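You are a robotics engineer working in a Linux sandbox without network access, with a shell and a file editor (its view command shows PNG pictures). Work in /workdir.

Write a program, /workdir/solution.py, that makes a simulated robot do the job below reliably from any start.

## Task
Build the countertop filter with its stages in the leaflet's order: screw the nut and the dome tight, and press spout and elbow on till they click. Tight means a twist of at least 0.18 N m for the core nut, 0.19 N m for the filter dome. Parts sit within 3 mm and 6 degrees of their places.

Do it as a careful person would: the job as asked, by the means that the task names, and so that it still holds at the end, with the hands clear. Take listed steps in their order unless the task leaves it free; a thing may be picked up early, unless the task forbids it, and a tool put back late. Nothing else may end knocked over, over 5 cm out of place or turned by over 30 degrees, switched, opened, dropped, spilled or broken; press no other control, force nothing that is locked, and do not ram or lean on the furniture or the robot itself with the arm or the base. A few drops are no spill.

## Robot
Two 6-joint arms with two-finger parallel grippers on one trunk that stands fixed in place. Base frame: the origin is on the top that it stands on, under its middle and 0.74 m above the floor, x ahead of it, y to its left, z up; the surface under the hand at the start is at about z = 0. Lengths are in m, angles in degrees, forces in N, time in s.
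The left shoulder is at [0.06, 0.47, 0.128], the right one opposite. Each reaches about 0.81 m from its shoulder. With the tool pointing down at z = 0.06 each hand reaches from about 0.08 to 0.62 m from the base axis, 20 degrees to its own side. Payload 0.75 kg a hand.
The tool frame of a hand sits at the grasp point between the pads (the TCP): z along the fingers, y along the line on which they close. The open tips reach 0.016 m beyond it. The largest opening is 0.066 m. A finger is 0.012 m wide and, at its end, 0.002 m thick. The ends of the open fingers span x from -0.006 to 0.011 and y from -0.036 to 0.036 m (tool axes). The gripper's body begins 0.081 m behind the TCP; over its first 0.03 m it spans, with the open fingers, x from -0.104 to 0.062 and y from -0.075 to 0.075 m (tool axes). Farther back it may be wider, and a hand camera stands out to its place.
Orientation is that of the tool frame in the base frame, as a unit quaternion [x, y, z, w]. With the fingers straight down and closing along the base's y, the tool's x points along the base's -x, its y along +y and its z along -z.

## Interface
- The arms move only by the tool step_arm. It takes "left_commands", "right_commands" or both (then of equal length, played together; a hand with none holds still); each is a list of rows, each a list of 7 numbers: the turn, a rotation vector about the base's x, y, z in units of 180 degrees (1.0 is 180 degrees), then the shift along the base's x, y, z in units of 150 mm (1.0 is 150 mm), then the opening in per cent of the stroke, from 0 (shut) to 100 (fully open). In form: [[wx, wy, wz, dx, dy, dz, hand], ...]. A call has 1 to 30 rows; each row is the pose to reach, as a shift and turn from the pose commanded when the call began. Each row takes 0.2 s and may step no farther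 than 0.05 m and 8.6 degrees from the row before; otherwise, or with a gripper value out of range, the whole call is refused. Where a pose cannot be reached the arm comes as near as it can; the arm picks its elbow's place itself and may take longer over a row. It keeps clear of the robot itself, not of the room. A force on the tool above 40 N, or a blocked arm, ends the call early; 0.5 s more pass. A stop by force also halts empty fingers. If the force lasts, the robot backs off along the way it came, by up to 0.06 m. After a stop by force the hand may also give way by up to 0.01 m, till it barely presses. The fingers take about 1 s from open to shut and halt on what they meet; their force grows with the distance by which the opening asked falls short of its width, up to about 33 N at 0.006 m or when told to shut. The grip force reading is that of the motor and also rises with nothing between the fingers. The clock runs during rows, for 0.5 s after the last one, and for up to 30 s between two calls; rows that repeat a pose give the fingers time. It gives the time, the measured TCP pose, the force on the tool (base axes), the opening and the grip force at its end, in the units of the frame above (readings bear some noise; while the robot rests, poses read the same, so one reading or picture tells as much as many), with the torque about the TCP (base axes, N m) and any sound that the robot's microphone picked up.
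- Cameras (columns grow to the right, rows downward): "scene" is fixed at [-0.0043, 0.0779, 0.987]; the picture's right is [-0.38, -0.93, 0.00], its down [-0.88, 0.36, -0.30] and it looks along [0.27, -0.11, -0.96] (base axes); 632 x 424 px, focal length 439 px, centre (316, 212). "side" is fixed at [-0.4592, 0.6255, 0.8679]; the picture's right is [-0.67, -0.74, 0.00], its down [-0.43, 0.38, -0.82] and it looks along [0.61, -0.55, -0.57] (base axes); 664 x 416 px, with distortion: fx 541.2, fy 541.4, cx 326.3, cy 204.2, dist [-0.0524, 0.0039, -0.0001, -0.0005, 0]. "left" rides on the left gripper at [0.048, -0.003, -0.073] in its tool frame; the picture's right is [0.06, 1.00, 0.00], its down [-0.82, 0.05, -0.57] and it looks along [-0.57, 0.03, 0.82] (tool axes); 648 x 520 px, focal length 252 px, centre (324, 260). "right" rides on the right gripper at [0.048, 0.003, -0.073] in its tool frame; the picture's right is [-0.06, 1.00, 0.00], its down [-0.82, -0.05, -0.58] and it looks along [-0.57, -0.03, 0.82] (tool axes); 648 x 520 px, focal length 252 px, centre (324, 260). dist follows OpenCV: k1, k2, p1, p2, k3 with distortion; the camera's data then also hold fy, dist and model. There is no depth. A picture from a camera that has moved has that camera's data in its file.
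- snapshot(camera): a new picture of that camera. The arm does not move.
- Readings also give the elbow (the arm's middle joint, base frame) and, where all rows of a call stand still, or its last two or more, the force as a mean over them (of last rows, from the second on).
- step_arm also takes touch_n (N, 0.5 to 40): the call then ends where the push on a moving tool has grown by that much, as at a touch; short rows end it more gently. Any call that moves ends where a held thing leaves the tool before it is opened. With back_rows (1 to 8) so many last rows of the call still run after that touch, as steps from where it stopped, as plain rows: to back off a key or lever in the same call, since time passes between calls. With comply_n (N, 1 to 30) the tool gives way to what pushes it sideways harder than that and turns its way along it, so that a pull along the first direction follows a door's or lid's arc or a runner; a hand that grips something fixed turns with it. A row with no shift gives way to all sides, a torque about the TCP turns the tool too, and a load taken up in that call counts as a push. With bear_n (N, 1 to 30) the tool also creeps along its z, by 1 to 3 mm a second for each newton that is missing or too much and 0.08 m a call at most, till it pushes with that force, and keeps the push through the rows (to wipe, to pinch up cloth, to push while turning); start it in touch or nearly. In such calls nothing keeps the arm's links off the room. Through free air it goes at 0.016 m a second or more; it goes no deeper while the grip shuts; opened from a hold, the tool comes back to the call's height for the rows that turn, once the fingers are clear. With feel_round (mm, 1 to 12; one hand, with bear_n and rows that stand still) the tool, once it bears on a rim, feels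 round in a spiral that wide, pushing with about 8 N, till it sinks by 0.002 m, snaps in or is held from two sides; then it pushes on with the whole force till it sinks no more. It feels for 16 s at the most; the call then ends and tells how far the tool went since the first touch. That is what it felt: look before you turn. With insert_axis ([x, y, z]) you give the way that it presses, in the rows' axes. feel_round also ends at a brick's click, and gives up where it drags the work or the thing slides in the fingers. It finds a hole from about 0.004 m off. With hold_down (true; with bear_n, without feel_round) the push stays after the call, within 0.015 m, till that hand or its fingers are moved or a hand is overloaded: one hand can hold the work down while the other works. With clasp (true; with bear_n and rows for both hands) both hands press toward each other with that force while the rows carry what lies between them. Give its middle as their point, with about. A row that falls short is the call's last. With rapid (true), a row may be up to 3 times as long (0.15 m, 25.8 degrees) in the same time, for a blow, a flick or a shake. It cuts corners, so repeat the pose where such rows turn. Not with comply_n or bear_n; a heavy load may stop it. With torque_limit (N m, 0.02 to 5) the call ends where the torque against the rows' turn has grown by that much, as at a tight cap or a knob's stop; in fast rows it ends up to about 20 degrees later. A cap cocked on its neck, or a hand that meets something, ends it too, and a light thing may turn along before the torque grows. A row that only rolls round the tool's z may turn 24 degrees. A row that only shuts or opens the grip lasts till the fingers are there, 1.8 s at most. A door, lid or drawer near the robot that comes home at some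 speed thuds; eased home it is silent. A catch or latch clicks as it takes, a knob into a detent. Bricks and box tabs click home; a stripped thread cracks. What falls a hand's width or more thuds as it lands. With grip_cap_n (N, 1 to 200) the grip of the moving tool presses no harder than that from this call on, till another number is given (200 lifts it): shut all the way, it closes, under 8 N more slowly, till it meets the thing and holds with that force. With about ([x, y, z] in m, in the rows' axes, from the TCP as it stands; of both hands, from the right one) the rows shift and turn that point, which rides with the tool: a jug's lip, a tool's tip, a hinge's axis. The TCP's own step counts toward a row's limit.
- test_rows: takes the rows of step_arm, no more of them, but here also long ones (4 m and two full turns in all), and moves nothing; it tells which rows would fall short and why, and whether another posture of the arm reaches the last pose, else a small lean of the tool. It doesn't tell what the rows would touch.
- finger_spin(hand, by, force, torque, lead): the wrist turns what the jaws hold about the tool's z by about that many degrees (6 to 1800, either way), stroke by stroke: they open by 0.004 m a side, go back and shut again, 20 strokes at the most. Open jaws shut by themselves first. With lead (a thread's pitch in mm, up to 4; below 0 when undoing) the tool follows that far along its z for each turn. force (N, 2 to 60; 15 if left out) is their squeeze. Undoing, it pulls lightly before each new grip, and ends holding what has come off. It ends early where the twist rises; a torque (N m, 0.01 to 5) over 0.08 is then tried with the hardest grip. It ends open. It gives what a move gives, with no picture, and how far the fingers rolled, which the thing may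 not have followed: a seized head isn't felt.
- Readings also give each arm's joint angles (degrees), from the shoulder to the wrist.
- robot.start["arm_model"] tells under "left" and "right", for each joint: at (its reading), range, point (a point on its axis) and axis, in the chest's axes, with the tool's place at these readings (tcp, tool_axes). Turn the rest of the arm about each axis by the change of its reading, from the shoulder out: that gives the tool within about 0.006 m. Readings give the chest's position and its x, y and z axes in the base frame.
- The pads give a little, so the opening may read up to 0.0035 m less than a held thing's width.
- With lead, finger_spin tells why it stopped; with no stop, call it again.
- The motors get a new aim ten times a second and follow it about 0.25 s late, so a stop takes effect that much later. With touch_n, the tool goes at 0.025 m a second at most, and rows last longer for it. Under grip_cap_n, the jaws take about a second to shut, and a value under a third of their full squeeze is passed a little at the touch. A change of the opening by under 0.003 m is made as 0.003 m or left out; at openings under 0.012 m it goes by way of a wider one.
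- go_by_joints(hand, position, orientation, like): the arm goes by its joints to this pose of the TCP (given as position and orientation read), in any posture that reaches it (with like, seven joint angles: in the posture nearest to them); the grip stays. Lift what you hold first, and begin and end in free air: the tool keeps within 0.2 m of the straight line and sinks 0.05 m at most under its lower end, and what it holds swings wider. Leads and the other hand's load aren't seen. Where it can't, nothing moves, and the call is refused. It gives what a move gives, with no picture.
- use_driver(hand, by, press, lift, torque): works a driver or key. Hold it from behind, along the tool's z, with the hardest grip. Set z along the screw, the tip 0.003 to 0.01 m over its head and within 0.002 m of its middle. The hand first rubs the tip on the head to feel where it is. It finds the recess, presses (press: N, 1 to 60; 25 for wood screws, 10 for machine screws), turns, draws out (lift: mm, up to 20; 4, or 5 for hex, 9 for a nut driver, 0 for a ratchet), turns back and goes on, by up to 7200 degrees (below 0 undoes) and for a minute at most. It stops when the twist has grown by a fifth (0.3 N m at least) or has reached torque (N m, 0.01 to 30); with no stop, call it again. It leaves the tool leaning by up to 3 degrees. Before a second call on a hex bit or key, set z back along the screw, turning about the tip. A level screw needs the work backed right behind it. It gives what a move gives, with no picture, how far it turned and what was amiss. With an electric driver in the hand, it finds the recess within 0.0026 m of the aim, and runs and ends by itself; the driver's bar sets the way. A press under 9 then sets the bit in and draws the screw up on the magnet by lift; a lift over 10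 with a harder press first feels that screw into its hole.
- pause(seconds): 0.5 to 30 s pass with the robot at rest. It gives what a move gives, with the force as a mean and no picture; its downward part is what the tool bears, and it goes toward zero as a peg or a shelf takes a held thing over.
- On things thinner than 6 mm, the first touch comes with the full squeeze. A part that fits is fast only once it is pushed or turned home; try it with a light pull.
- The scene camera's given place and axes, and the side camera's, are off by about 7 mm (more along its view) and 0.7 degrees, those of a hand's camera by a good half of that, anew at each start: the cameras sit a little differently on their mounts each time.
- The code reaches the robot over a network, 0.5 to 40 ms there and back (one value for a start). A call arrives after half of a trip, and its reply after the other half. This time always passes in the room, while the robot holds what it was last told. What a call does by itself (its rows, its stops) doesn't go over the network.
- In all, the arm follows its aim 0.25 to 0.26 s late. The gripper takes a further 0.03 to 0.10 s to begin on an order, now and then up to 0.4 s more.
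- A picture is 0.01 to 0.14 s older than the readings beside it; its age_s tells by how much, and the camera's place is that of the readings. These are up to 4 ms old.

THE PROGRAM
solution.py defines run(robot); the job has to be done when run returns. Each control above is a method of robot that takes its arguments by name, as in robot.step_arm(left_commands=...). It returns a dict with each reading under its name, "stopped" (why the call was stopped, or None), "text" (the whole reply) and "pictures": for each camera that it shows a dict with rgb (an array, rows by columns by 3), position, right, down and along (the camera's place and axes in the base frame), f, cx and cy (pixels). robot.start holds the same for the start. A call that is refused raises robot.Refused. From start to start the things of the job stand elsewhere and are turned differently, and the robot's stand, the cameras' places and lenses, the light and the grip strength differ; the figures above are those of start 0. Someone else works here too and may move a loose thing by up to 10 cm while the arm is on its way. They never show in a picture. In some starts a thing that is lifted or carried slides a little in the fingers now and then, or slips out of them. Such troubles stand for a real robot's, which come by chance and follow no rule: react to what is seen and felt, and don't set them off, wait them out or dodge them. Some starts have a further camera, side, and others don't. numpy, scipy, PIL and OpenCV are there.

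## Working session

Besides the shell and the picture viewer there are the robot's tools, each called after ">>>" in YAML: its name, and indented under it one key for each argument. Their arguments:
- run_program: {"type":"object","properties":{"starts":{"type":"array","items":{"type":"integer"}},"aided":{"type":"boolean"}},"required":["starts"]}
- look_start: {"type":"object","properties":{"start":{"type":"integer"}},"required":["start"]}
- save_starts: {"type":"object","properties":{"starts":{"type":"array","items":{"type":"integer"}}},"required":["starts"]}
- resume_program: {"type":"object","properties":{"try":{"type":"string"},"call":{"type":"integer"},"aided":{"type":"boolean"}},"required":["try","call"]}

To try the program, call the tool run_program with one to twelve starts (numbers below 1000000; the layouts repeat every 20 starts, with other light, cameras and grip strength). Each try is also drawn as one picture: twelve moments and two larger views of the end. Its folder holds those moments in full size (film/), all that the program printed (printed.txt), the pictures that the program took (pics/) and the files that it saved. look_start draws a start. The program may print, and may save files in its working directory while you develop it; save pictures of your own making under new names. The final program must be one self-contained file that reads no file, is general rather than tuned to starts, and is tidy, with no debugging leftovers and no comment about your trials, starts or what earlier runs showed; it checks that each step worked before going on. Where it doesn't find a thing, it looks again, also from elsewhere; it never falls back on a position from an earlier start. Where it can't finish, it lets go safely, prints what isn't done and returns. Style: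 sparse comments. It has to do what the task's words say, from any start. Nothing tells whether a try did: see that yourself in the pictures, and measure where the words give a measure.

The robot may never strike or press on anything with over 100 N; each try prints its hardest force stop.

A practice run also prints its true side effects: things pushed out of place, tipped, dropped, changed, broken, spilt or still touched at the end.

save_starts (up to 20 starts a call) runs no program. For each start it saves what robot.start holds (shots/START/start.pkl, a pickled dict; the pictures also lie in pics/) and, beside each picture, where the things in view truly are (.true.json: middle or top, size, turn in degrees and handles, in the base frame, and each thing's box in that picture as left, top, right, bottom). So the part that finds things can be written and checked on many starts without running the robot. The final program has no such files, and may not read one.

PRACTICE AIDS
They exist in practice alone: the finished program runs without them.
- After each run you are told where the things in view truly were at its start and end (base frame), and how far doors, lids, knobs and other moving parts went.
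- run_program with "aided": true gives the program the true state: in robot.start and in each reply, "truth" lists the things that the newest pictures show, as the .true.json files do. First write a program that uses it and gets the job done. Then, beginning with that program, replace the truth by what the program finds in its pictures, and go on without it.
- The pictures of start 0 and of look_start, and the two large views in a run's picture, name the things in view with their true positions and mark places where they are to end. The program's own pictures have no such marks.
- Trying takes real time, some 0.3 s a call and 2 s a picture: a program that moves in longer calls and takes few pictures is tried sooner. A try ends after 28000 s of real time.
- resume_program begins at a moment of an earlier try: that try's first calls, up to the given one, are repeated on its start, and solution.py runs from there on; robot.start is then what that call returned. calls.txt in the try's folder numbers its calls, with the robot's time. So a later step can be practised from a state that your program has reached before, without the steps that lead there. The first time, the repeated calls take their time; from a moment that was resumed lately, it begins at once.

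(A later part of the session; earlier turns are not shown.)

```bash
cd /workdir; cat src/5*; cat src/6*
```

```text
class Part:
    """A part of the filter, in a frame at the middle of its underside.

    seat: its place on the base. bulk: cylinders that enclose it. width: between the fingers.
    grasps: tool poses in its frame, by lean and yaw. entry: the top of what it goes over.
    rests: the height at which it lies on the tray. top: what shows of it once it is on.
    pitch: that of its thread. turning: the hand's height on it for screwing.
    tube: a frame with z along the tube by which it is held.
    """

    def __init__(self, name, shape, seat, bulk, width, grasps, entry=STUD_TOP, rests=0.004, squeeze=20,
                 top=None, pitch=0.0, turning=0.0, tube=np.eye(4)):
        self.name, self.shape, self.seat, self.bulk, self.width = name, shape, frame(seat), bulk, width
        self.grasps, self.penalty = grasps, np.zeros(grasps.shape[:-2])
        self.entry, self.rests, self.squeeze = entry, rests, squeeze
        self.top, self.pitch, self.turning, self.tube = top or shape, pitch, turning, tube
        self.round, self.level = not seat[:2].any(), seat[2]
        self.points = np.concatenate([centre + radius * spokes(unit(b - a), 8) for a, b, radius in bulk
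                                      for centre in np.linspace(a, b, 2 + int(np.linalg.norm(b - a) / 0.02))])
        self.height = self.points[:, 2].max()

    def allow(self, grasps, penalty):
        """Adds grasps for when the best ones are out of reach."""
        self.grasps, self.penalty = np.r_[self.grasps, grasps], np.r_[self.penalty, np.full(grasps.shape[:-2], penalty)]
        return self


# In the tool frame: the middle of the pads, and the fingers' lowest corner when the hand leans.
PAD, TIP = np.array([0.0025, 0, 0.009]), np.array([0.008, 0, 0.016])
ALL_ROUND = np.arange(0, 360, 10.0)


def grasps(hold, leans, yaws=ALL_ROUND, pad=PAD):
    return pointing(hold, np.array(yaws, float), np.array(leans, float)[:, None]) @ frame(-pad)


def disc(name, shape, radius, height, level, hold, leans, other_leans, pad=PAD, **more):
    part = Part(name, shape, level * Z, [(ORIGIN, height * Z, radius)], 2 * radius,
                grasps(hold * Z, leans, pad=pad), **more)
    return part.allow(grasps(hold * Z, other_leans, pad=pad), 2.0)


SEAL = disc('core seal', washer_shape('red', 0.01885, 0.004), 0.01885, 0.004, BOSS_TOP, 0.005, [38], [48],
            rests=0.012, squeeze=200)
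STAGES = [disc(f'{name} stage', stage_shape(colour), 0.022, 0.02, BOSS_TOP + 0.004 + 0.02 * k, 0.013, [35], [20, 50])
          for k, (name, colour) in enumerate([('sediment', 'white'), ('alloy', 'gold'), ('carbon', 'black'),
                                              ('mineral', 'pink'), ('stone', 'green')])]
PLATE = disc('pressure plate', washer_shape('grey', 0.0208, 0.008), 0.0208, 0.008, BOSS_TOP + 0.104,
             0.0085, [0, 10], [25, 40], rests=0.012)
NUT = disc('core nut', nut_shape(), 0.0142, 0.014, BOSS_TOP + 0.112, 0.0105, [0], [20, 35], pad=PAD * Z,
           pitch=0.00125, turning=0.021)
DOME = disc('filter dome', dome_shape(), 0.029, 0.163, SLAB_TOP, 0.152, [15, 20, 25, 30, 35], [5, 45],
            top=cap_shape(), pitch=0.003, turning=0.16)


HOOK = hook_shape()


def spout_grasps(tools, gap_wanted):
    """Those that keep the hand clear of the hook, and the hook out of the camera's view of the sleeve."""
    tools = tools.reshape(-1, 4, 4)
    hand = transform(tools, np.r_[hand_points(0.012), hand_points(0.03)])
    sight = np.linspace(transform(tools, CAMERA), 0.02 * Z, 40, axis=1)
    return tools[(distance(hand, HOOK.solids) > gap_wanted) & (distance(sight, HOOK.solids) > 0.004)]


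# The spout's tube slips in the fingers when pushed hard, unless their tips bear on the sleeve.
BY_FOOT = spout_grasps(grasps(0.0365 * Z, [35, 40, 45, 50, 60], pad=TIP), 0.01)
SPOUT = Part('spout', foot_shape().add(HOOK), OUTLET + COLLAR_TOP * Z,
             [(ORIGIN, 0.034 * Z, 0.01), *foot_shape().add(HOOK).solids], 0.0094, BY_FOOT, NIPPLE_TOP,
             squeeze=200, top=foot_shape())
SPOUT.allow(spout_grasps(grasps(0.06 * Z, [30, 40, 50]), 0.006), 1.5)
SPOUT.allow(spout_grasps(grasps(0.08 * Z, [40, 50]), 0.004), 2.0)
SPOUT.allow(grasps(0.108 * Z, range(-10, 41, 10), [-90])[:, 0], 5.0)

# Held by its branch, the elbow can be reached in more ways, but it tips when pushed hard.
BRANCH = 0.024 * Z
BY_SLEEVE = grasps(BRANCH - 0.002 * X, [-50, -40, -35, -30, 40, 45, 50, 60], [0, 180]).reshape(-1, 4, 4)
BY_BRANCH = np.array([frame(BRANCH - 0.02 * X) @ turned(X, roll) @ grasps(ORIGIN, range(-40, 41, 10), [0, 180])
                      for roll in range(-45, 46, 15)]).reshape(-1, 4, 4)
ELBOW = Part('inlet elbow', elbow_shape(), INLET + COLLAR_TOP * Z,
             [(ORIGIN, 0.034 * Z, 0.01), (BRANCH, BRANCH - 0.028 * X, 0.01)], 0.0196, BY_SLEEVE, NIPPLE_TOP,
             squeeze=200, tube=frame(BRANCH) @ turned(Y, 90))
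ELBOW.allow(BY_BRANCH, 1.5)
ON_TOP = grasps(0.034 * Z, [15, 20, 25, 35], pad=TIP)
PARTS = [SEAL, *STAGES, PLATE, NUT, DOME, SPOUT, ELBOW]

BASE, SOCKET, SOCKETED = base_shape(), socket_shape(0.06), socket_shape(0.11).add(HOOK)
UPPER_SPOUT = Shape().add(HOOK).bar(np.arange(0.04, 0.11, 0.004)[:, None] * Z, 0.0046)
BASE_BULK = [(x * X, x * X + SLAB_TOP * Z, 0.06) for x in (-0.035, 0, 0.035)] + [
    (ORIGIN, BOSS_TOP * Z, 0.025), (ORIGIN, STUD_TOP * Z, 0.006),
    (OUTLET, OUTLET + NIPPLE_TOP * Z, 0.008), (INLET, INLET + NIPPLE_TOP * Z, 0.008)]
TRUNK = [(ORIGIN, 0.05 * Z, 0.05), (ORIGIN, Z, 0.03)]
PEDESTAL = [(ORIGIN, 0.2 * Z, 0.115)]


BACK_OFF = 0.045


def levelled(pose):
    return upright(pose[:3, 3], heading(pose[:, 0]))


def mask(view, solids):
    for a, b, radius in solids:
        view.cover(np.concatenate([end + radius * spokes(unit(b - a), 16) for end in (a, b)]))


class Bench:
    """What is where on the table, and how the arms get about among it.

    places: the loose parts' poses. mounted: those of the parts on the base, in its frame.
    built: the parts that are finished. grasp: the held part's pose in the tool frame; taken: as it was before the
    fine corrections, which would add up where the picture tells little.
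    """

    def __init__(self, robot):
        self.robot = robot
        self.arms = {side: Arm(robot, side) for side in ('left', 'right')}
        self.base, self.places, self.mounted, self.built = None, {}, {}, []
        self.held, self.grasp, self.taken, self.taken_from, self.firm = None, None, None, None, False
        self.fixtures = TRUNK + [solid for arm in self.arms.values()
                                 for solid in placed(PEDESTAL, frame(arm.shoulder * FLAT))]
        self.far, self.shunned = None, []

    def where(self, part):
        return self.base @ self.mounted[part] if part in self.mounted else self.places[part]

    def obstacles(self, without=None):
        solids = list(self.fixtures)
        if self.base is not None:
            solids += placed(BASE_BULK, self.base)
        for part in (*self.places, *self.mounted):
            if part is not without:
                solids += placed(part.bulk, self.where(part))
        return solids

    def clearance(self, tools, points, without=None):
        """How far points on the hand keep from things, the table, the wall and the leaflet that leans behind."""
        points = transform(tools, points)
        height = points[..., 2]
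        behind = np.maximum((self.far or 0.45) + 0.4 * height - points[..., 0], height - 0.28)
        room = np.min([behind, height, points[..., 1] - WALL], axis=0)
        return np.minimum(distance(points, self.obstacles(without)), room.min(-1))

    def forearm_room(self, arm, joints):
        return distance(arm.forearm(joints), self.obstacles()[len(self.fixtures):]) - 0.055

    def cost(self, arm, tools, opening=FULL_OPENING, without=None, lift=0.0):
        """How awkward tool poses are; with lift, also coming down to them from so high and backing off again."""
        joints, room = arm.solve(tools)
        poses = [tools]
        if lift:
            poses += [raised(tools, lift), tools @ frame(-min(BACK_OFF, lift) * Z)]
            room = np.min([room] + [arm.solve(pose, joints)[1] for pose in poses[1:]], axis=0)
        cost = np.abs(joints[..., 3]) / 60 + np.abs(joints[..., 5]) / 200 + np.maximum(25 - room, 0) / 10
        for pose in self.shunned:
            apart = np.linalg.norm(gap(tools, pose).reshape(*cost.shape, 2, 3), axis=-1)
            cost += 3 * (apart < (0.35, 0.08)).all(-1)
        cost[(room < 2) | (self.forearm_room(arm, joints) < 0.005)] = np.inf
        for pose, wanted in zip(poses, (0.012, 0.025, 0.02)) if (room >= 2).any() else ():
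            clear = self.clearance(pose[room >= 2], hand_points(opening), without)
            cost[room >= 2] += 100 * np.maximum(wanted - clear, 0) + 1000 * np.maximum(-clear, 0)
        return cost

    def ways(self, arm, tool):
        """Paths that rise, swing over and go down to a pose."""
        start = arm.tool
        low, high = sorted((start[2, 3], tool[2, 3]))
        levels = low + np.arange(0, 0.28, 0.03)
        if self.held:
            levels = levels[np.argsort(abs(levels - high))]
        for level, slant in itertools.product(levels, (0, 1)):
            legs = []
            for end, seed in ((start, arm.joints), (tool, None)):
                rise = max(level - end[2, 3], 0) * (Z - slant * end[:3, 2] * FLAT / max(-end[2, 2], 0.5))
                legs.append(arm.solve(frame(np.linspace(ORIGIN, rise, 2 + int(np.linalg.norm(rise) / 0.03))) @ end, seed))
            (up, room_up), (down, room_down) = legs
            if min(room_up.min(), room_down.min()) > min(room_up[0], 0) - 0.5:
                path = np.r_[up[1:], arm.swing_path(up[-1], down[-1]), down[-2::-1]]
                yield path[np.r_[np.abs(np.diff(path, axis=0)).max(1) > 1e-3, True]]

    def detour(self, arm, tool, margin, most):
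        """A path round things, found by growing a tree of random moves from either end."""
        def free(a, b):
            return margin(np.linspace(a, b, 2 * len(arm.swing_path(a, b)) + 2)[1:], most) > 0

        random, trees = np.random.default_rng(len(self.shunned)), ([[arm.joints]], [[arm.solve(tool)[0]]])
        for k in range(500 if most > 0.02 else 2000):
            own, other = trees[k % 2], trees[1 - k % 2]
            branch = own[int(len(own) * random.random() ** 0.5)]
            change = random.normal(size=6) * spread(14, 60) * random.uniform(0.2, 1)
            joints, room = arm.solve(nudge(arm.tool_at(branch[-1]), change), branch[-1])
            if room > 1 and joints[2] > min(branch[-1][2], 20) and free(branch[-1], joints):
                own.append(branch + [joints])
                nearest = other[random.integers(len(other))]
                if free(joints, nearest[-1]):
                    corners = (own[-1] + nearest[::-1])[::-1 if k % 2 else 1]
                    break
        else:
            return None
        path, here = [], 0
        while here < len(corners) - 1:
            there = next(k for k in range(len(corners) - 1, here, -1) if k == here + 1 or free(corners[here], corners[k]))
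            path += [*arm.swing_path(corners[here], corners[there]), corners[there]]
            here = there

    def travel(self, arm, tool):
        """Goes to a pose by a way that keeps the arm and what it holds clear of things."""
        points = hand_points(max(arm.width, arm.opening))
        if self.held:
            points = np.r_[points, transform(self.grasp, self.held.points)]
        ends = np.array([arm.tool, tool])
        at_ends = self.clearance(ends, points)

        def margin(path, most=0.025):
            tools = arm.tool_at(path)
            away = np.linalg.norm(tools[:, None, :3, 3] - ends[:, :3, 3], axis=2)
            wanted = np.minimum(most, (at_ends - 0.004 + 0.15 * away).min(1))
            return min((self.clearance(tools, points) - wanted).min(), self.forearm_room(arm, path).min())

        path = next((path for path in self.ways(arm, tool) if margin(path) > 0), None)
        for most in (0.025, 0.012):
            if path is None:
                log('   detour', most)  #D
                path = self.detour(arm, tool, margin, most)
        log('travel', arm.side, 1000 * tool[:3, 3], 'margin %.1f' % (1000 * margin(path) if path is not None else -99), 1000 * at_ends, None if path is None else len(path))  #D
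        if stopped := 'no clear way' if path is None else arm.follow(path):
            self.shunned.append(tool)
            raise Trouble(f'the {arm.side} arm did not get there: {stopped}')

    def park(self, arm):
        tool = pointing(arm.shoulder + [0.14, -0.01 * np.sign(arm.shoulder[1]), 0.16], 0, 0)
        if np.linalg.norm(gap(arm.tool, tool)[3:]) > 0.03:
            self.travel(arm, tool)

    def look_at(self, arm, target, side, lean, reach, roll=0, past=()):
        """Takes a picture of a target from about so many degrees to the side, and past these cylinders."""
        aside, steeper = np.mgrid[-60:61:15, 0:31:10].reshape(2, -1)
        tools = pointing(ORIGIN, heading(target - arm.shoulder) + side + aside, lean - steeper) @ turned(Z, roll)
        sight = arm.mount[:3, 3] + reach * rotate(arm.mount, unit(np.array([0, -0.42, 1])))
        tools = frame(target - rotate(tools, sight)) @ tools
        cost = self.cost(arm, tools) + np.abs(aside) / 30 + steeper / 15
        if past:
            lines = np.linspace(transform(tools, CAMERA), target - 0.06 * Z, 30, axis=1)
            cost += 100 * np.maximum(0.025 - distance(lines, past), 0)
        if cost.min() > 10:
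            raise Trouble(f'the {arm.side} arm finds no place to look from')
        self.travel(arm, tools[cost.argmin()])
        return arm.look()
```

```bash
cd /workdir; cat src/7*
```

```text
def squared(tube):
    """A tube lies true between the pads, however it was taken."""
    axis = tube[:3, 2]
    tube = frame(PAD, rotation(np.cross(axis, unit(axis * (X + Z))))) @ frame(-PAD) @ tube
    return frame(-transform(tube, (PAD - tube[:3, 3]) @ tube[:3, 2] * Z)[1] * Y) @ tube


# The ways in which the spout may be turned and lean while it is loose.
LEANS = np.concatenate([1.5 * ring * spokes(Z, max(6 * ring, 1)) for ring in range(4)])
STANCES = (turned(Z, np.arange(0, 360, 2.0))[:, None] @ turned(LEANS, 1.0)).reshape(-1, 4, 4)


def fit_spout(seen, shape, stances):
    """The pose that fits all views best, and its lead over others in which the hook points elsewhere."""
    results = []
    for stance in stances:
        fits = [Fit(view, shape, foot @ stance, spread((1, 1, 2), 1), foot @ stance) for view, foot in seen]
        hooks = [Fit(view, HOOK, fit.pose, spread(0.05, 0.05), fit.pose) for (view, _), fit in zip(seen, fits)]
        whole, hook = (np.mean([fit.quality * fit.count for fit in some]) for some in (fits, hooks))
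        yaws = wrap(heading(np.array([fit.pose[:, 0] for fit in fits])) - heading(fits[-1].pose[:, 0]))
        merit = whole / 165 + hook / len(HOOK.edges) / 2 - yaws.std() / 50
        results.append((merit, hook / len(HOOK.edges), fits[-1].pose @ turned(Z, yaws.mean())))
        results[-1] += (fits,)  #D
    merit, hook, pose = max(results, key=lambda result: result[0])[:3]
    fits = max(results, key=lambda result: result[0])[3]  #D
    rival = max((other[0] for other in results if angle(other[2][:3, 0], pose[:3, 0]) > 3.5), default=0)
    note('spot spout', seen[-1][0], fits[-1], 'hook %.2f lead %.2f' % (hook, merit - rival), heading(np.array([f.pose[:, 0] for f in fits])))  #D
    return pose if hook > 0.55 else None, merit - rival


class Scene(Bench):
    """Finds things in the pictures."""

    def assembly(self):
        shape = Shape().add(BASE)
        for part in self.built:
            shape.add(part.shape, part.seat)
        return shape

    def survey(self):
        """Finds the base and the loose parts with the scene camera."""
        for arm in self.arms.values():
            self.park(arm)
        view = View(self.robot.snapshot(camera='scene')['pictures']['scene'])
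        low, high = np.array([0.08, -0.55]), np.array([0.55, 0.55])
        if self.base is None:
            guesses = [pose for _, pose in scan(view, BASE, low, high, 0, ALL_ROUND, 0.005, 1)]
        else:
            centre, yaws = self.base[:2, 3], heading(self.base[:, 0]) + np.arange(-60, 61, 10)
            guesses = [self.base] + [pose for shape in (BASE, self.assembly())
                                     for _, pose in scan(view, shape, centre - 0.13, centre + 0.13, 0, yaws, 0.005, 1)]
        fits = [refine(view, self.assembly(), guess, spread((0.1, 0.1, 4), (3, 3, 0.1))) for guess in guesses]
        if not fits:
            raise Trouble('the base is not to be seen')
        self.base = levelled(max(fits, key=lambda fit: fit.quality).pose)
        log('base', 1000 * self.base[:3, 3], heading(self.base[:, 0]), [round(float(f.quality), 2) for f in fits])  #D
        mask(view, placed(BASE_BULK, self.base))
        for part in self.mounted:
            mask(view, placed(part.bulk, self.where(part)))
        for part in (DOME, *STAGES, ELBOW, SEAL, NUT, PLATE):
            if part not in self.mounted and part is not self.held:
                yaws = [0] if part.round else np.arange(0, 360, 45)
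                for score, pose in scan(view, part.shape, low, high, part.rests, yaws, 0.003, 1):
                    self.places[part] = pose
                    mask(view, placed(part.bulk, pose))
                    log(part.name, 1000 * pose[:2, 3], float(score))  #D
        self.far = self.far or max(pose[0, 3] for pose in self.places.values()) + 0.07

    def calibrate(self, arm):
        arm.opening = FULL_OPENING
        arm.find_mount()
        shape, place, sightings = self.assembly(), self.base[:3, 3], []
        for side, lean, reach, roll in ((0, 15, 0.31, 0), (0, 15, 0.29, 60), (0, 15, 0.29, -60), (45, 30, 0.26, 20),
                                        (-45, 30, 0.26, -20), (0, 45, 0.22, 0), (0, 25, 0.25, 0)):
            try:
                view = self.look_at(arm, place + 0.03 * Z, side, lean, reach, roll)
            except Trouble as trouble:
                log(trouble)  #D
                continue
            rough = spread((3, 3, 5), (20, 20, 8)) if len(sightings) < 3 else spread(1.2, 5)
            fit = refine(view, shape, self.base, rough, 4000, 3)
            note('base', view, fit)  #D
            if fit.quality > 0.5:
                sightings.append((view, fit))
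                self.base, misfits = arm.calibrate(sightings, place)
        if len(sightings) < 4 or misfits.max() > 16:
            raise Trouble(f'the {arm.side} camera does not show the base where it should be')
        arm.calibrated = True

    def see_base(self, view):
        fit = locate(view, self.assembly(), self.base, spread((0.3, 0.3, 1.5), (3, 3, 1)), spread((0.3, 0.3, 12), (8, 8, 1)))
        note('base', view, fit, 'moved', 1000 * gap(self.base, fit.pose)[3:])  #D
        if fit.quality < 0.5:
            raise Trouble('the base is not where it was')
        self.base = levelled(fit.pose)

    def see_held(self, arm, view):
        """Measures how the part sits in the fingers, and leaves it out of the picture."""
        part, place, masked = self.held, view.place, view.free
        if part.round:
            pad, shape, grasp = frame(PAD), part.shape, self.grasp
            near, far = spread(3, 2), spread(12, 5)
        else:
            shape, grasp = part.top, self.taken
            pad = frame(PAD) @ turned(Y, heading((grasp @ part.tube)[[2, 0], 2]))
            roll, slide = (0.01, 3) if part is SPOUT else (0.5 if self.firm else 2.5, 1.2)
            near, far = spread((0.4, 2, roll), (0.8, 0.3, slide)), spread((0.4, 10, 2 * roll), (2.5, 0.3, 2.7 * slide))
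        view.free = masked if part is SPOUT else view.bare
        view.place, shape = inverse(pad) @ arm.mount, Shape(shape.roughness).add(shape, inverse(pad) @ grasp)
        fit = locate(view, shape, np.eye(4), near, far, 2 if part.round else 1)
        note('held', view, fit, 'turned', np.degrees(gap(np.eye(4), fit.pose)[:3]))  #D
        if fit.quality < 0.45:
            raise Trouble(f'the {part.name} is not to be seen in the hand')
        self.grasp = pad @ fit.pose @ inverse(pad) @ grasp
        if np.abs(gap(np.eye(4), fit.pose) / near).max() > 4:
            self.taken = self.grasp
        view.place, view.free = place, masked
        mask(view, placed(part.bulk, arm.tool @ self.grasp))

    def see_seated(self, view, part):
        """Measures the base, and the part on it; returns how far that is above its seat."""
        whole = view.free.copy()
        mask(view, placed(part.bulk, self.where(part)))
        self.see_base(view)
        view.free, guess = whole, self.where(part)
        if part.round:
            guess = raised(self.base @ part.seat, self.mounted[part][2, 3] - part.level)
        tilt, yaw = 0.02 if part.pitch else 1.5, 4 if part is ELBOW else 0.01
        near = spread((tilt, tilt, yaw), (1.5, 1.5, 3))
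        fit = locate(view, part.top, guess, near, 3 * near)
        off = gap(self.base @ part.seat, fit.pose)
        note('seated', view, fit, 'off', 1000 * off[3:], np.degrees(off[:3]))  #D
        if fit.quality < 0.5 or fit.colour < 0.12 or np.linalg.norm(off[3:5]) > 0.008:
            raise Trouble(f'the {part.name} is not to be seen on the base')
        self.mounted[part] = inverse(self.base) @ fit.pose
        return off[5]

    def seek(self, arm, part):
        """Looks, from several sides, whether a part that has left the hand is on its seat or over it."""
        heights = np.arange(0, part.entry + 0.002 - part.level, 0.002)[:, None] * Z
        self.mounted.pop(part, None)
        for side in (0, 50, -50):
            try:
                middle = transform(self.base @ part.seat, part.height / 2 * Z)
                view = self.look_at(arm, middle, side, 25, 0.27 + part.height / 4)
                poses = frame(heights) @ part.seat
                self.mounted[part] = poses[match(view, part.top, self.base @ poses, 0.002).argmax()]
                self.see_seated(view, part)
                self.places.pop(part, None)
                return
            except Trouble as trouble:
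                log('   seek:', trouble)  #D
                self.mounted.pop(part, None)

    def spot(self, view, part, reach):
        """Looks for a loose part within reach of where it was. Returns whether it is there."""
        centre, yaws = self.places[part][:2, 3], [0] if part.round else np.arange(0, 360, 15)
        for _, pose in scan(view, part.shape, centre - reach, centre + reach, part.rests, yaws, 0.003, 2):
            fit = refine(view, part.shape, pose, spread((0.5, 0.5, 0.01 if part.round else 8), (3, 3, 2)))
            note('spot ' + part.name, view, fit)  #D
            if fit.quality > 0.5 and fit.colour > (0.1 if part is ELBOW else 0.25):
                self.places[part] = levelled(fit.pose)
                return True
        return False

    def spot_foot(self, view, foot):
        """Where the spout's foot is: on the base, or in a socket near this place."""
        if SPOUT in self.mounted:
            self.see_base(view)
            return transform(self.base, SPOUT.seat[:3, 3] + 0.001 * Z)
        for _, pose in scan(view, SOCKET, foot[:2] - 0.16, foot[:2] + 0.16, SPOUT.rests, [0], 0.003, 3):
            if (fit := refine(view, SOCKET, pose, spread((0.3, 0.3, 0.01), (3, 3, 1)))).quality > 0.6:
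                return fit.pose[:3, 3]
        raise Trouble('the spout is not to be seen')

    def see_spout(self, arm):
        """Looks from several sides, till the pictures together leave no doubt about the way the hook points.

        The spout is too thin for the scene camera. Loose, it stands among the parts that go on last.
        """
        if SPOUT in (*self.places, *self.mounted):
            foot = self.where(SPOUT)[:3, 3]
        else:
            near = [pose for part, pose in self.places.items() if part in (PLATE, NUT, DOME, ELBOW)]
            foot = np.mean(near or [self.taken_from], axis=0)[:3, 3]
        dome = placed(DOME.bulk, self.where(DOME)) if DOME in (*self.places, *self.mounted) else ()
        shape = SPOUT.shape if SPOUT in self.mounted else SOCKETED
        seen, scores, pose = [], 0, None
        for side, lean in ((-20, 25), (20, 25), (-50, 30), (50, 30), (0, 10), (0, 40)):
            try:
                view = self.look_at(arm, foot + 0.11 * Z, side, lean, 0.26, past=dome)
                foot = self.spot_foot(view, foot)
            except Trouble as trouble:
                log('   see spout:', trouble)  #D
                continue
            seen.append((view, frame(foot)))
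            scores += match(view, UPPER_SPOUT, frame(foot) @ STANCES, 0.002, 120)
            if len(seen) > 1:
                pose, lead = fit_spout(seen, shape, STANCES[np.argsort(-scores)[:30]])
                if pose is not None and lead > 0.1 - 0.02 * len(seen):
                    break
        if pose is None:
            raise Trouble('the spout is not to be seen')
        if SPOUT in self.mounted:
            self.mounted[SPOUT] = inverse(self.base) @ pose
        else:
            self.places[SPOUT] = pose

    def inspect(self, arm, part):
        """Looks over the part and its neighbours before the hand goes down among them."""
        if part not in self.places:
            raise Trouble(f'the {part.name} is not to be seen')
        arm.opening = FULL_OPENING
        target = self.places[part][:3, 3]
        view = self.look_at(arm, target + part.height / 3 * Z, 0, 15, 0.27 + part.height / 4)
        for other, pose in list(self.places.items()):
            shown = view.free[view.index(view.project(pose[:3, 3] + other.height / 3 * Z))]
            if other is not SPOUT and (other is part or shown and np.linalg.norm(pose[:3, 3] - target) < 0.2):
                if not (self.spot(view, other, 0.018) or self.spot(view, other, 0.13)) and other is part:
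                    raise Trouble(f'the {part.name} is not where it was')
```

```bash
cd /workdir; cat src/8*
```

```text
SHOULDER = 0.148

# Where the arm cannot put a plug on the right way round, it may put it on turned by so much, at this cost.
ASKEW, ASKEW_COST = np.array([0, 20, -20, 40, -40]), np.array([0, 4, 4, 5, 5])


class Handling(Scene):
    """Takes parts up and brings them to the base."""

    def cost_at_seat(self, arm, part, holds):
        return self.cost(arm, self.base @ part.seat @ holds, part.width + 0.01, part, part.entry + 0.015 - part.level)

    def plan(self, arm, part):
        """The grasp that suits both the part's place and its seat."""
        holds = part.grasps
        if self.places[part][2, 3] < 0.008:
            holds = frame(np.maximum(0.0005 - transform(holds, TIP)[..., 2:], 0) * Z) @ holds
        cost = self.cost(arm, self.places[part] @ holds, part.width + 0.02, part, 0.05) + part.penalty
        if part.round:
            cost += self.cost_at_seat(arm, part, holds).min(1, keepdims=True)
        else:
            cost += (self.cost_at_seat(arm, part, turned(Z, ASKEW) @ holds[:, None]) + ASKEW_COST).min(1)
        log('plan', part.name, np.array(np.unravel_index(cost.argmin(), cost.shape)), part.penalty.flat[cost.argmin()], cost.min())  #D
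        if cost.min() > 20:
            raise Trouble(f'there is no room to grasp the {part.name}')
        self.firm = not part.penalty.flat[cost.argmin()]
        return holds.reshape(-1, 4, 4)[cost.argmin()]

    def pick(self, arm, part):
        self.inspect(arm, part)
        if part is SPOUT:
            self.see_spout(arm)
        shape, sigma = SOCKETED if part is SPOUT else part.shape, spread((1, 1, 4 if part is ELBOW else 0.01), 3)
        for _ in range(4):
            guess, hold = self.places[part], self.plan(arm, part)
            arm.opening = min(part.width + 0.022, FULL_OPENING)
            hover = max(0.022, part.height + 0.008 - transform(hold, TIP)[2])
            self.travel(arm, guess @ (hold @ frame(-0.05 * Z) if part is SPOUT else raised(hold, hover)))
            view = arm.look()
            fit = locate(view, shape, guess, sigma, 3 * sigma)
            note(part.name, view, fit, 'moved', 1000 * gap(guess, fit.pose)[3:])  #D
            if fit.quality < 0.55:
                raise Trouble(f'the {part.name} is not where it was')
            self.places[part] = fit.pose if part is SPOUT else levelled(fit.pose)
            if np.linalg.norm(gap(guess, fit.pose)[3:]) < 0.006:
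                break
        if part is not SPOUT:
            arm.settle(self.places[part] @ raised(hold, hover - 0.008), 0.001, 0.004)
        self.taken_from = self.places[part]
        self.close_on(arm, part, hold)
        arm.move(raised(arm.tool, 0.045 if part is SPOUT else 0.025), 0.01, rest=0)
        if part is SPOUT:
            self.fixtures += placed(SOCKET.solids, self.taken_from)

    def close_on(self, arm, part, hold):
        goal = self.where(part) @ hold
        self.shunned.append(goal)
        if part is SPOUT:
            arm.settle(goal @ frame(-0.04 * Z), 0.0015, 0.004)
            arm.move(goal @ frame(-0.006 * Z), 0.012)
        if arm.lower(goal, 6) > 0.004:
            raise Trouble(f'the fingers are held up above the {part.name}')
        arm.settle(goal, 0.001, 0.002, 1)
        arm.grip(0, part.squeeze)
        log('gripped', 1000 * arm.width, arm.reply[arm.side + '_gripper_force'])  #D
        if not self.grips(arm, part):
            raise Trouble(f'the fingers did not close on the {part.name}')
        self.held, self.grasp = part, inverse(arm.tool) @ self.where(part)
        if not part.round:
            self.taken = self.grasp = squared(self.grasp @ part.tube) @ inverse(part.tube)
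        self.shunned.pop()
        (self.mounted if part in self.mounted else self.places).pop(part)

    def grips(self, arm, part):
        return arm.opening == 0 and -0.005 < arm.width - part.width < 0.003

    def over(self, level, yaw=0.0):
        """The tool pose that holds the part over its seat at this height, turned by yaw."""
        return raised(self.base @ self.held.seat @ self.hold(yaw), level - self.held.level)

    def hold(self, yaw):
        """The tool's pose at the seat. For a round part, yaw is that of the hand in the room."""
        tool = inverse(self.grasp)
        return turned(Z, yaw - (facing(tool) + heading(self.base[:, 0]) if self.held.round else 0)) @ tool

    def misplaced(self, arm):
        """How far the held part is beside its seat's axis, how high it is above the base, and how much it leans."""
        pose = inverse(self.base) @ arm.tool @ self.grasp
        return np.linalg.norm(pose[:2, 3] - self.held.seat[:2, 3]), pose[2, 3], angle(pose[:3, 2], Z)

    def see_both(self, arm):
        if not self.grips(arm, self.held):
            raise Trouble(f'the {self.held.name} has slipped out of the fingers')
        view = arm.look()
        self.see_held(arm, view)
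        self.see_base(view)
        log('   misplaced', np.array(self.misplaced(arm)) * [1000, 1000, 1])  #D

    def centre(self, arm, level, yaw, within):
        for _ in range(4):
            arm.settle(self.over(level, yaw), min(within, 0.0008), 0.002)
            self.see_both(arm)
            aside, _, lean = self.misplaced(arm)
            if aside < within and lean < 1.5:
                break

    def approach(self, arm, within):
        """Brings the held part just above what it goes over. Returns the yaw at which it does so."""
        part = self.held
        yaws, extra = (ALL_ROUND, 0) if part.round else (ASKEW, ASKEW_COST)
        yaw = yaws[(self.cost_at_seat(arm, part, self.hold(yaws)) + extra).argmin()]
        tool = self.over(part.entry + 0.015, yaw)
        away = rotate(tool, arm.mount[:3, 3]) if part.round else rotate(self.base, part.seat[:3, 3])
        shares = np.array([1, 0.7, 0.4, 0])
        tools = frame(np.outer(shares, (0.05 if part is DOME else 0.02) * unit(away * FLAT))) @ tool
        self.travel(arm, tools[(self.cost(arm, tools, part.width, part) - 2 * shares).argmin()])
        self.see_both(arm)
        self.centre(arm, part.entry + 0.006, yaw, within)
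        checkpoint(self, part.name + ' above', yaw=yaw)  #D
        return yaw

    def thread(self, arm, level, yaw, most, hop=0.0014):
        """Lowers the held part to this height. Where it is held up, it is lifted and tried a little aside."""
        ahead = unit(rotate(arm.tool, -arm.mount[:3, 3]) * FLAT)
        across, left = np.cross(Z, ahead), 0
        for shift in hop * np.array([ORIGIN, ahead, -ahead, across, -across]):
            if left:
                arm.ease()
                arm.move(raised(arm.tool, 0.005), 0.003)
                self.see_both(arm)
                arm.settle(frame(shift) @ self.over(level + left + 0.004, yaw), 0.0006, 0.002)
            if (left := arm.lower(frame(shift) @ self.over(level, yaw), most)) < 0.004:
                self.base = frame(shift) @ self.base
                return
        raise Trouble(f'the {self.held.name} is held up above its seat')

    def release(self, arm, play=0.012):
        arm.ease()
        part, self.held = self.held, None
        self.mounted[part] = inverse(self.base) @ arm.tool @ self.grasp
        arm.grip(min(part.width + play, FULL_OPENING))

    def put_back(self, arm):
        """Sets the held part down where it came from."""
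        part, tool = self.held, self.taken_from @ inverse(self.grasp)
        self.travel(arm, raised(tool, 0.04))
        arm.settle(raised(tool, 0.032))
        arm.lower(raised(tool, -0.002), 6)
        arm.ease()
        self.held, self.places[part] = None, self.taken_from
        arm.grip(min(part.width + 0.02, FULL_OPENING))
        self.back_off(arm)

    def back_off(self, arm):
        """Draws the hand back along its fingers; at the end of its reach, less far or leaning."""
        for lean, share in itertools.product((0, -10, -20), (1, 0.8, 0.6)):
            tool = arm.tool @ turned(Y, lean) @ frame(-share * BACK_OFF * Z)
            if arm.solve(tool, arm.joints)[1] > 0:
                return arm.move(tool, 0.015)

    def come_to(self, arms, part, holds, opening):
        """Brings the best placed arm in front of a part that is on the base. Returns it and its hold."""
        holds = holds.reshape(-1, 4, 4)
        poses = np.array([self.where(part), self.base @ part.seat])[:, None]
        costs = [self.cost(arm, poses @ holds, opening, part, BACK_OFF).max(0) for arm in arms]
        chosen, best = np.unravel_index(np.argmin(costs + np.arange(len(arms))[:, None]), np.shape(costs))
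        log('come to', part.name, arms[chosen].side, np.min(costs, 1))  #D
        if costs[chosen][best] > 20:
            raise Trouble(f'there is no room to get at the {part.name}')
        arm = self.take_turn(arms[chosen])
        arm.opening = max(opening, 0.03)
        self.travel(arm, self.where(part) @ holds[best] @ frame(-BACK_OFF * Z))
        self.see_seated(arm.look(), part)
        return arm, holds[best]

    def take_turn(self, arm):
        """Gets the other arm out of the way, and this one ready."""
        self.park(next(other for other in self.arms.values() if other is not arm))
        if not arm.calibrated:
            self.calibrate(arm)
        return arm

    def withdraw(self):
        """Gets the hands clear after a step went wrong. A held part is lifted off the base, unless it is nearly home."""
        if self.held and not any(self.grips(arm, self.held) for arm in self.arms.values()):
            self.held = None
        for arm in self.arms.values():
            arm.ease()
            if self.held and self.grips(arm, self.held):
                aside, level, _ = self.misplaced(arm)
                if aside < 0.004 and level < self.held.level + 0.007:
                    self.release(arm, 0.02)
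                    self.back_off(arm)
                elif aside < 0.03 and level < self.held.entry + 0.01:
                    arm.move(raised(arm.tool, self.held.entry + 0.015 - level), 0.01)
            elif self.clearance(arm.tool, hand_points(arm.width)) < 0.02:
                arm.grip(min(max(arm.width + 0.012, 0.03), FULL_OPENING))
                self.back_off(arm)
```

```bash
cd /workdir; cat src/9*; cat exp/f1.py; cat tools/show.sh
```

```text
SNUG, TIGHT = 0.12, 0.26
STROKE = 165
ATTEMPTS = 5


class Job(Handling):
    """Each part is put on, and then made fast."""

    def slide_on(self, arm, part):
        yaw = self.approach(arm, 0.0012)
        self.thread(arm, max(SHOULDER - 0.008, part.level), yaw, 7)
        arm.lower(self.over(part.level - 0.0005, yaw), 12, 0.025)
        self.release(arm)
        self.back_off(arm)
        self.see_seated(arm.look(), part)

    def push_on(self, arm, part):
        """The seal is a snug fit: it has to meet the core's shoulder squarely."""
        yaw = self.approach(arm, 0.0012)
        self.centre(arm, SHOULDER + 0.005, yaw, 0.0006)
        for most in (10, 18, 25, 32):
            arm.lower(self.over(SHOULDER - 0.014, yaw), most, 0.006)
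            self.see_both(arm)
            aside, level, lean = self.misplaced(arm)
            if level < SHOULDER - 0.008 or lean > 4 or aside > 0.0028:
                break
        if level > SHOULDER - 0.008:
            raise Trouble('the seal does not go onto the core')
        arm.lower(self.over(part.level, yaw), 28, 0.018, 0.008)
        self.release(arm)

    def press_down(self, arm, part):
        """Presses on a disc with a fingertip on either side of the core, till it is seen to be seated."""
        if part is not SEAL and self.mounted[part][2, 3] < part.level + 0.002:
            return
        yaw = facing(arm.tool)
        for ahead in (0, 0.002, -0.002):
            tool = pointing(self.base[:3, 3], yaw, 38) @ frame(-TIP - ahead * X)
            arm.settle(raised(tool, self.mounted[part][2, 3] + part.height + 0.008), 0.001)
            arm.grip(0.022)
            arm.lower(raised(tool, part.level + part.height - 0.004), 25, 0.008, 0)
            self.mounted[part] = frame((transform(arm.tool, TIP)[2] - self.base[2, 3] - part.height) * Z)
            arm.ease()
            arm.opening = 0.05
            self.back_off(arm)
            if self.see_seated(arm.look(), part) < 0.0018:
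                return
        raise Trouble(f'the {part.name} does not go down')

    def set_nut(self, arm, part):
        self.thread(arm, part.level + 0.006, self.approach(arm, 0.001), 5)
        self.release(arm, 0.028)

    def set_dome(self, arm, part):
        yaw = self.approach(arm, 0.001)
        self.thread(arm, SHOULDER - 0.014, yaw, 6)
        for level in (0.115, 0.05):
            arm.lower(self.over(level, yaw), 6, 0.025)
            self.see_both(arm)
        self.thread(arm, part.level + 0.005, yaw, 6)
        self.release(arm)

    def stand_over(self, arm, part):
        """Brings the axis about which the open hand rolls onto that of the nut or the dome."""
        hold = self.where(part)[:3, 3] * FLAT + (self.base[2, 3] + part.level + part.turning) * Z
        arm.settle(pointing(hold, facing(arm.tool), 0) @ frame(arm.offset * FLAT), 0.0008, 0.003, 0.8)
        arm.relax()

    def turn(self, arm, part, to, step, twist):
        """One stroke clockwise, pushing down so that the base stays put. Returns whether the twist stopped it."""
        opening = arm.opening
        arm.grip(0)
        tell(arm, 'grip')  #D
        if not self.grips(arm, part):
            raise Trouble(f'the fingers did not close on the {part.name}')
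        arm.move(arm.tool, push=12 if twist == TIGHT else 9)
        tell(arm, 'push')  #D
        stopped = arm.roll(to, step, torque_limit=twist)
        tell(arm, 'turned')  #D
        arm.relax()
        arm.grip(opening)
        truly(self.robot, arm.side, part.name, 'filter base')  #D
        return 'torque' in (stopped or '')

    def tighten(self, arm, part):
        """Turns in long strokes till the part seats, then slowly up to the twist."""
        snug = tight = False
        for _ in range(18):
            left = self.see_seated(arm.look(), part)
            self.stand_over(arm, part)
            snug, tight = snug and left < 0.002, tight and left < 0.002
            if tight:
                arm.roll(0)
                arm.move(arm.tool @ turned(Y, -20))
                return self.back_off(arm)
            if not snug or arm.joints[5] > STROKE - 40:
                arm.roll(arm.joints[5] - 180 if snug else -STROKE)
                self.stand_over(arm, part)
            if snug:
                checkpoint(self, part.name + ' snug')  #D
                snug = tight = self.turn(arm, part, arm.joints[5] + 40, 2, TIGHT)
            else:
                snug = self.turn(arm, part, STROKE, 11.5 if left < part.pitch + 0.001 else 23, SNUG)
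        raise Trouble(f'the {part.name} does not get tight')

    def plug_on(self, arm, part):
        """The click locks a plug's turn, and the spout's hook is out of sight in the hand: it is left loose at first."""
        yaw = self.approach(arm, 0.001)
        self.thread(arm, part.level + 0.002, yaw, 6)
        self.see_both(arm)
        truly(self.robot, arm.side, part.name, 'filter base')  #D
        aside, level, lean = self.misplaced(arm)
        if aside > 0.004 or level > part.level + 0.009 or lean > 9:
            raise Trouble(f'the {part.name} is not on its nipple')
        self.set_plug(arm, part, part is ELBOW and self.firm and not yaw)

    def clicked(self):
        return any(arm.clicked for arm in self.arms.values())

    def set_plug(self, arm, part, press):
        if press and not self.clicked():
            arm.lower(self.over(part.level - 0.008), 32, 0.004, 0)
        self.release(arm, 0.02 if part is SPOUT else 0.012)
        self.mounted[part] = upright(part.seat[:3, 3], heading(self.mounted[part][:, 0]))
        self.back_off(arm)
        truly(self.robot, arm.side, part.name, 'filter base')  #D
        self.see_seated(arm.look(), part)
        if self.clearance(arm.tool, hand_points(arm.width)) < 0.015:
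            self.back_off(arm)

    def press_top(self, arms, part):
        """Presses with both fingertips, set apart so that the part doesn't turn under them."""
        arm, hold = self.come_to(arms, part, ON_TOP, 0.006)
        arm.grip(0.006)
        arm.settle(raised(self.where(part) @ hold, 0.006), 0.001)
        arm.lower(raised(self.base @ part.seat @ hold, -0.006), 32, 0.004, 0)
        arm.ease()
        arm.opening = 0.04
        self.back_off(arm)
        truly(self.robot, arm.side, part.name, 'filter base')  #D
        self.see_seated(arm.look(), part)
        return arm

    def press_home(self, arm, part):
        """Turns a loose plug the right way and presses it till it clicks, with either hand."""
        arms = [arm, self.arms['left']]
        for tries in range(4):
            if part is SPOUT:
                self.see_spout(arm)
            askew = abs(heading(self.mounted[part][:, 0]))
            log('askew', askew)  #D
            checkpoint(self, part.name + ' loose')  #D
            if self.clicked():
                if askew > 6:
                    print(f'The {part.name} has clicked, but is turned by {askew:.0f} degrees.')
            elif part is ELBOW and askew < 2.5 + tries / 2:
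                arm = self.press_top(arms, part)
            else:
                arm, hold = self.come_to(arms, part, BY_FOOT if part is SPOUT else part.grasps, part.width + 0.02)
                self.close_on(arm, part, hold)
                arm.settle(self.over(self.misplaced(arm)[1]), 0.001, 0.002)
                self.set_plug(arm, part, part is SPOUT and askew < 12)
            if self.clicked():
                return
        raise Trouble(f'the {part.name} does not click')

    def recover(self, arm, part, attempt):
        """Finds out where things are after a step went wrong."""
        self.withdraw()
        if self.held and attempt % 2 == 0 and part is not SPOUT:
            self.put_back(arm)
        in_doubt = not self.held and (part not in self.places or attempt > 2)
        self.survey()
        if in_doubt and arm.calibrated and not self.clicked():
            self.seek(arm, part)

    def install(self, part):
        arm = self.arms['left' if part in (SEAL, *STAGES) else 'right']
        put_on, make_fast = {
            SEAL: (self.push_on, self.press_down), NUT: (self.set_nut, self.tighten), DOME: (self.set_dome, self.tighten),
            SPOUT: (self.plug_on, self.press_home), ELBOW: (self.plug_on, self.press_home),
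        }.get(part, (self.slide_on, self.press_down))
        self.shunned = []
        for hand in self.arms.values():
            hand.clicked = False
        for attempt in range(ATTEMPTS):
            try:
                if attempt:
                    self.recover(arm, part, attempt)
                self.take_turn(arm)
                if arm.side == 'right' and SPOUT not in (*self.places, *self.mounted, self.held):
                    self.see_spout(arm)
                if part not in self.mounted:
                    if not self.held:
                        checkpoint(self, part.name)  #D
                        self.pick(arm, part)
                    put_on(arm, part)
                elif part.round:
                    self.come_to([arm], part, part.grasps, min(part.width + 0.028, FULL_OPENING))
                make_fast(arm, part)
                self.mounted[part] = part.seat
                return self.built.append(part)
            except Trouble as trouble:
                log('TROUBLE', trouble)  #D
                reason = trouble
        raise reason

    def leave(self):
        """Sets down what is still held, and takes both hands away."""
        for _ in range(2):
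            try:
                if len(self.built) < len(PARTS):
                    self.withdraw()
                for arm in self.arms.values():
                    if self.held and self.grips(arm, self.held):
                        self.put_back(arm)
                    self.park(arm)
                return
            except Trouble as trouble:
                print(f'While taking the hands away: {trouble}.')


def run(robot):
    job = Job(robot)
    try:
        job.survey()
        for part in PARTS:
            job.install(part)
    except Trouble as trouble:
        print('Not done:', ', '.join(part.name for part in PARTS if part not in job.built), f'({trouble}).')
    job.leave()
_run0 = run
def run(robot):
    try: _run0(robot)
    except Exception:
        import traceback; log(traceback.format_exc()); print('CRASH', traceback.format_exc(limit=-1)[-300:])
show () 
{ 
    awk -v a=$2 -v b=$3 '$1>=a && $1<=b' runs/$1/log.txt | grep -v ' cpu\|dome tray' | sed 's/  */ /g; s/\[ /[/g; s/ \]/]/g' | cut -c1-${4:-160}
}
```

```bash
cd /workdir; tail -n 14 src/3_vision.py; head -n 24 src/4_arm.py; . tools/show.sh; ls runs | tail -20; grep -n "TROUBLE\|=====" runs/034_start32/log.txt | head -40
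```

```text
    places = places[view.free[view.index(view.project(places + middle))]]
    if not len(places):
        return []
    poses = np.concatenate([upright(places, yaw) for yaw in yaws])
    if shape.spots:
        colour = np.concatenate([colour_match(view, shape, c) for c in np.array_split(poses, 1 + len(poses) // 20000)])
        poses = poses[np.argsort(-colour)[:20000]]
    scores = match(view, shape, poses, step / 2, 110)
    found = []
    while len(found) < keep and scores.max() > 0:
        best = poses[scores.argmax()]
        found.append((scores.max(), best))
        scores[np.linalg.norm(poses[:, :3, 3] - best[:3, 3], axis=1) < 0.02] = 0
    return found


FULL_OPENING = 0.066
CAMERA = np.array([0.0478, 0, -0.0727])

# A wall may stand this close beside the right arm, whose elbow swings back towards it.
WALL = -0.585

# Corners of a finger as its camera sees them: both sides of the tip, the inner and the outer root.
FINGER = np.array([[0.0087, 0.0004, 0.017], [-0.0011, 0.0, 0.0157], [-0.0229, 0.006, -0.0438], [0.0162, 0.0186, -0.0219]])


def finger_corners(opening):
    return [(FINGER + opening / 2 * Y) * [1, side, 1] for side in (1, -1)]


def fingers_shape(opening):
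    shape = Shape()
    for a, b, c, d in finger_corners(opening):
        for start, end, count, low, high in ((a, b, 6, 0.2, 0.8), (b, c, 20, 0.05, 0.95), (d, a, 16, 0.25, 0.95)):
            shape.edge(start + np.linspace(low, high, count)[:, None] * (end - start), unit(end - start))
    return shape


033_start16
033_start17
033_start19
033_start2
033_start3
033_start6
033_start7
033_start8
034_start21
034_start22
034_start23
034_start24
034_start26
034_start28
034_start29
034_start31
034_start32
034_start35
034_start37
034_start39
36: 18  47.6 ===== core seal
70: 53  91.8 ===== core seal above
103: 90 126.8 TROUBLE the seal does not go onto the core
124:101 159.0 ===== core seal above
145:118 177.8 TROUBLE the seal does not go onto the core
156:132 205.9 TROUBLE the left arm did not get there: no clear way
162:136 240.4 TROUBLE the left arm did not get there: no clear way
166:139 273.6 TROUBLE the left arm was stopped: stopped in row 5 (left hand): the arm was blocked (hand on something outside); the commanded pose is now the measured one
```

```bash
cd /workdir; . tools/show.sh; show 034_start32 22 90 170
```

```text
 22 58.0 core seal q 0.99 n 77 c 0.80 [303.54 246.79 12.4] tilt [-1.18 -0.12] yaw -0.0 moved [0.38 0.55 0.66]
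 26 62.0 settle 4 [0.7 0.32 2.08] [0.24 0.07 0.09]
 26 62.0 lower 11.92 push -0.8 [0.7 0.32] [0.24 0.07 0.09] [-2.7 7.2 1.1] 60.00
 27 63.3 lower 3.81 push 0.5 [-0.19 1.2] [0.01 0.07 -0.06] [-1.1 1.5 1.7] 60.00
 28 64.5 lower 1.90 push 2.9 [-0.42 0.62] [0.03 0.23 0.01] [0.5 -1.5 3.] 60.00
 29 65.6 lower -1.62 push 0.4 [-0.23 -1.07] [-0.09 -0.11 -0.26] [-0.9 -0.9 3.7] 60.00
 32 68.3 settle 3 [-0.29 -0.42 -1.87] [0.19 0.18 -0.42]
 33 69.5 gripped 36.40 33.00
 34 70.8 travel left [247.4 4.57 193.69] margin 1.9 [33.22 15.] 25
 36 76.7 held q 0.96 n 76 c 0.59 [0.12 0.14 -0.15] tilt [-0.2 -0.96] yaw -0.7 turned [0.96 -0.19 -0.73]
 36 76.7 base q 0.95 n 129 c 0.48 [265.74 -7.84 -0.94] tilt [0.05 0.16] yaw -43.6 moved [-1.7 -2.02 -0.93]
 36 76.7 misplaced [19.64 182.18 1.15]
 42 83.1 settle 5 [-2.11 -0.39 -0.87] [0.44 0.05 0.16]
 43 83.1 held q 0.94 n 77 c 0.54 [-0.02 0.01 0.04] tilt [-0.03 0.] yaw 0.0 turned [-0. -0.03 0.]
 43 83.1 base q 0.89 n 118 c 0.47 [266.9 -8.78 0.33] tilt [-0.06 0.29] yaw -43.8 moved [1.16 -0.94 1.27]
 43 83.1 misplaced [1.84 169.78 0.38]
 49 89.2 settle 5 [-0.41 0.99 -2.69] [0.29 -0.29 0.24]
 50 89.2 held q 0.91 n 76 c 0.54 [0.01 0.01 -0.03] tilt [0.01 -0.06] yaw -0.0 turned [0.06 0.01 -0.05]
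 50 89.2 base q 0.88 n 120 c 0.47 [266.24 -8.16 -0.53] tilt [0.05 0.2] yaw -43.6 moved [-0.66 0.62 -0.86]
 50 89.2 misplaced [1.33 173.56 0.46]
 52 91.8 settle 2 [0.18 0.26 -0.13] [0.4 -0.33 0.15]
 53 91.8 held q 0.94 n 77 c 0.59 [0.02 -0.01 -0.01] tilt [-0.01 0.03] yaw 0.0 turned [-0.03 -0.01 0.02]
 53 91.8 base q 0.91 n 118 c 0.48 [265.79 -8.46 -0.4] tilt [-0.02 0.22] yaw -43.6 moved [-0.46 -0.3 0.13]
 53 91.8 misplaced [0.44 170.11 0.46]
 53 91.8 ===== core seal above
 59 98.2 settle 5 [1.45 0.76 -0.55] [-0.15 0.06 0.21]
 60 98.2 held q 0.88 n 77 c 0.44 [0.01 0.01 -0.02] tilt [-0.05 0.01] yaw 0.0 turned [-0.01 -0.05 0.01]
 60 98.2 base q 0.92 n 117 c 0.46 [265.75 -8.31 -0.6] tilt [-0.01 0.26] yaw -43.6 moved [-0.04 0.15 -0.2]
 60 98.2 misplaced [1.69 153.86 0.12]
 66 104.3 settle 5 [0.13 0.2 -1.05] [0.04 0.32 0.27]
 67 104.3 held q 0.94 n 77 c 0.42 [0.01 0.01 -0.07] tilt [-0.11 0.15] yaw 0.1 turned [-0.15 -0.11 0.12]
 67 104.3 base q 0.88 n 116 c 0.45 [265.92 -8.38 -0.52] tilt [-0.02 0.23] yaw -43.7 moved [0.17 -0.07 0.08]
 67 104.3 misplaced [0.83 154.12 0.51]
 73 110.6 settle 5 [-1.09 0.67 -2.05] [0.2 0.28 0.01]
 74 110.6 held q 0.87 n 77 c 0.51 [0.08 -0.01 -0.12] tilt [0.16 -0.05] yaw -0.0 turned [0.05 0.16 -0.04]
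 74 110.6 base q 0.89 n 115 c 0.45 [265.69 -8.65 -0.4] tilt [0.05 0.31] yaw -43.6 moved [-0.23 -0.27 0.11]
 74 110.6 misplaced [0.95 154.94 0.25]
 80 116.8 settle 5 [-0.59 -0.55 1.13] [-0.19 -0.43 -0.18]
 81 116.8 held q 0.90 n 77 c 0.39 [-0.08 -0.02 0.19] tilt [-0.02 -0.08] yaw -0.1 turned [0.08 -0.02 -0.06]
 81 116.8 base q 0.86 n 121 c 0.46 [266.1 -8.36 -0.63] tilt [-0.11 0.3] yaw -43.7 moved [0.4 0.29 -0.22]
 81 116.8 misplaced [0.42 152.1 0.51]
 81 116.8 lower 18.12 push 0.6 [0.12 -0.31] [-0.08 -0.51 -0.23] [-3.4 9.8 -1.5] 36.40
 82 118.8 lower 14.48 push 2.4 [-2.14 0.42] [-0.14 0.32 -0.41] [0.9 -0.3 4.7] 36.40
 83 120.2 lower 14.37 push 3.4 [-2.1 0.51] [0.32 0.75 0.12] [0.1 0.2 12.6] 36.40
 84 121.3 lower 14.34 push 8.2 [-2.09 0.61] [0.39 0.72 0.26] [-1.2 9.2 8.6] 36.40
 85 122.4 lower 14.11 push 10.7 [-2.06 0.68] [0.2 0.5 0.21] [-0.7 7.4 11.2] 36.40
 86 122.4 held q 0.91 n 76 c 0.40 [-0.03 0.03 -0.04] tilt [1.34 -0.06] yaw -0.0 turned [0.06 1.34 -0.01]
 86 122.4 base q 0.86 n 123 c 0.46 [265.8 -8.27 -0.65] tilt [0.1 0.27] yaw -43.6 moved [-0.3 0.09 -0.02]
 86 122.4 misplaced [1.96 148.51 0.78]
 86 122.4 lower 14.55 push 10.7 [-2.12 0.23] [-0.45 -0.65 0.02] [-0.7 7.4 11.2] 36.40
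 87 124.4 lower 10.41 push 11.7 [-2.01 -0.1] [-0.52 0.32 0.31] [-1.5 1.1 19.9] 36.20
 88 125.7 lower 10.09 push 14.9 [-1.89 -0.11] [-0.11 0.77 0.31] [-2.2 4.2 25.1] 36.20
 89 126.8 lower 9.87 push 18.9 [-1.59 -0.] [-0.05 0.74 0.46] [-1.9 6.7 21.6] 36.20
 90 126.8 (wide search, near had 0.39)
 90 126.8 held q 0.95 n 19 c 0.25 [0.54 -0.05 0.55] tilt [25.41 -3.77] yaw -1.6 turned [3.37 26.43 -2.26]
 90 126.8 base q 0.86 n 134 c 0.46 [266.16 -8.55 -1.14] tilt [0.1 0.4] yaw -43.5 moved [0.36 -0.28 -0.49]
 90 126.8 misplaced [2.06 144.59 25.99]
 90 126.8 TROUBLE the seal does not go onto the core
```

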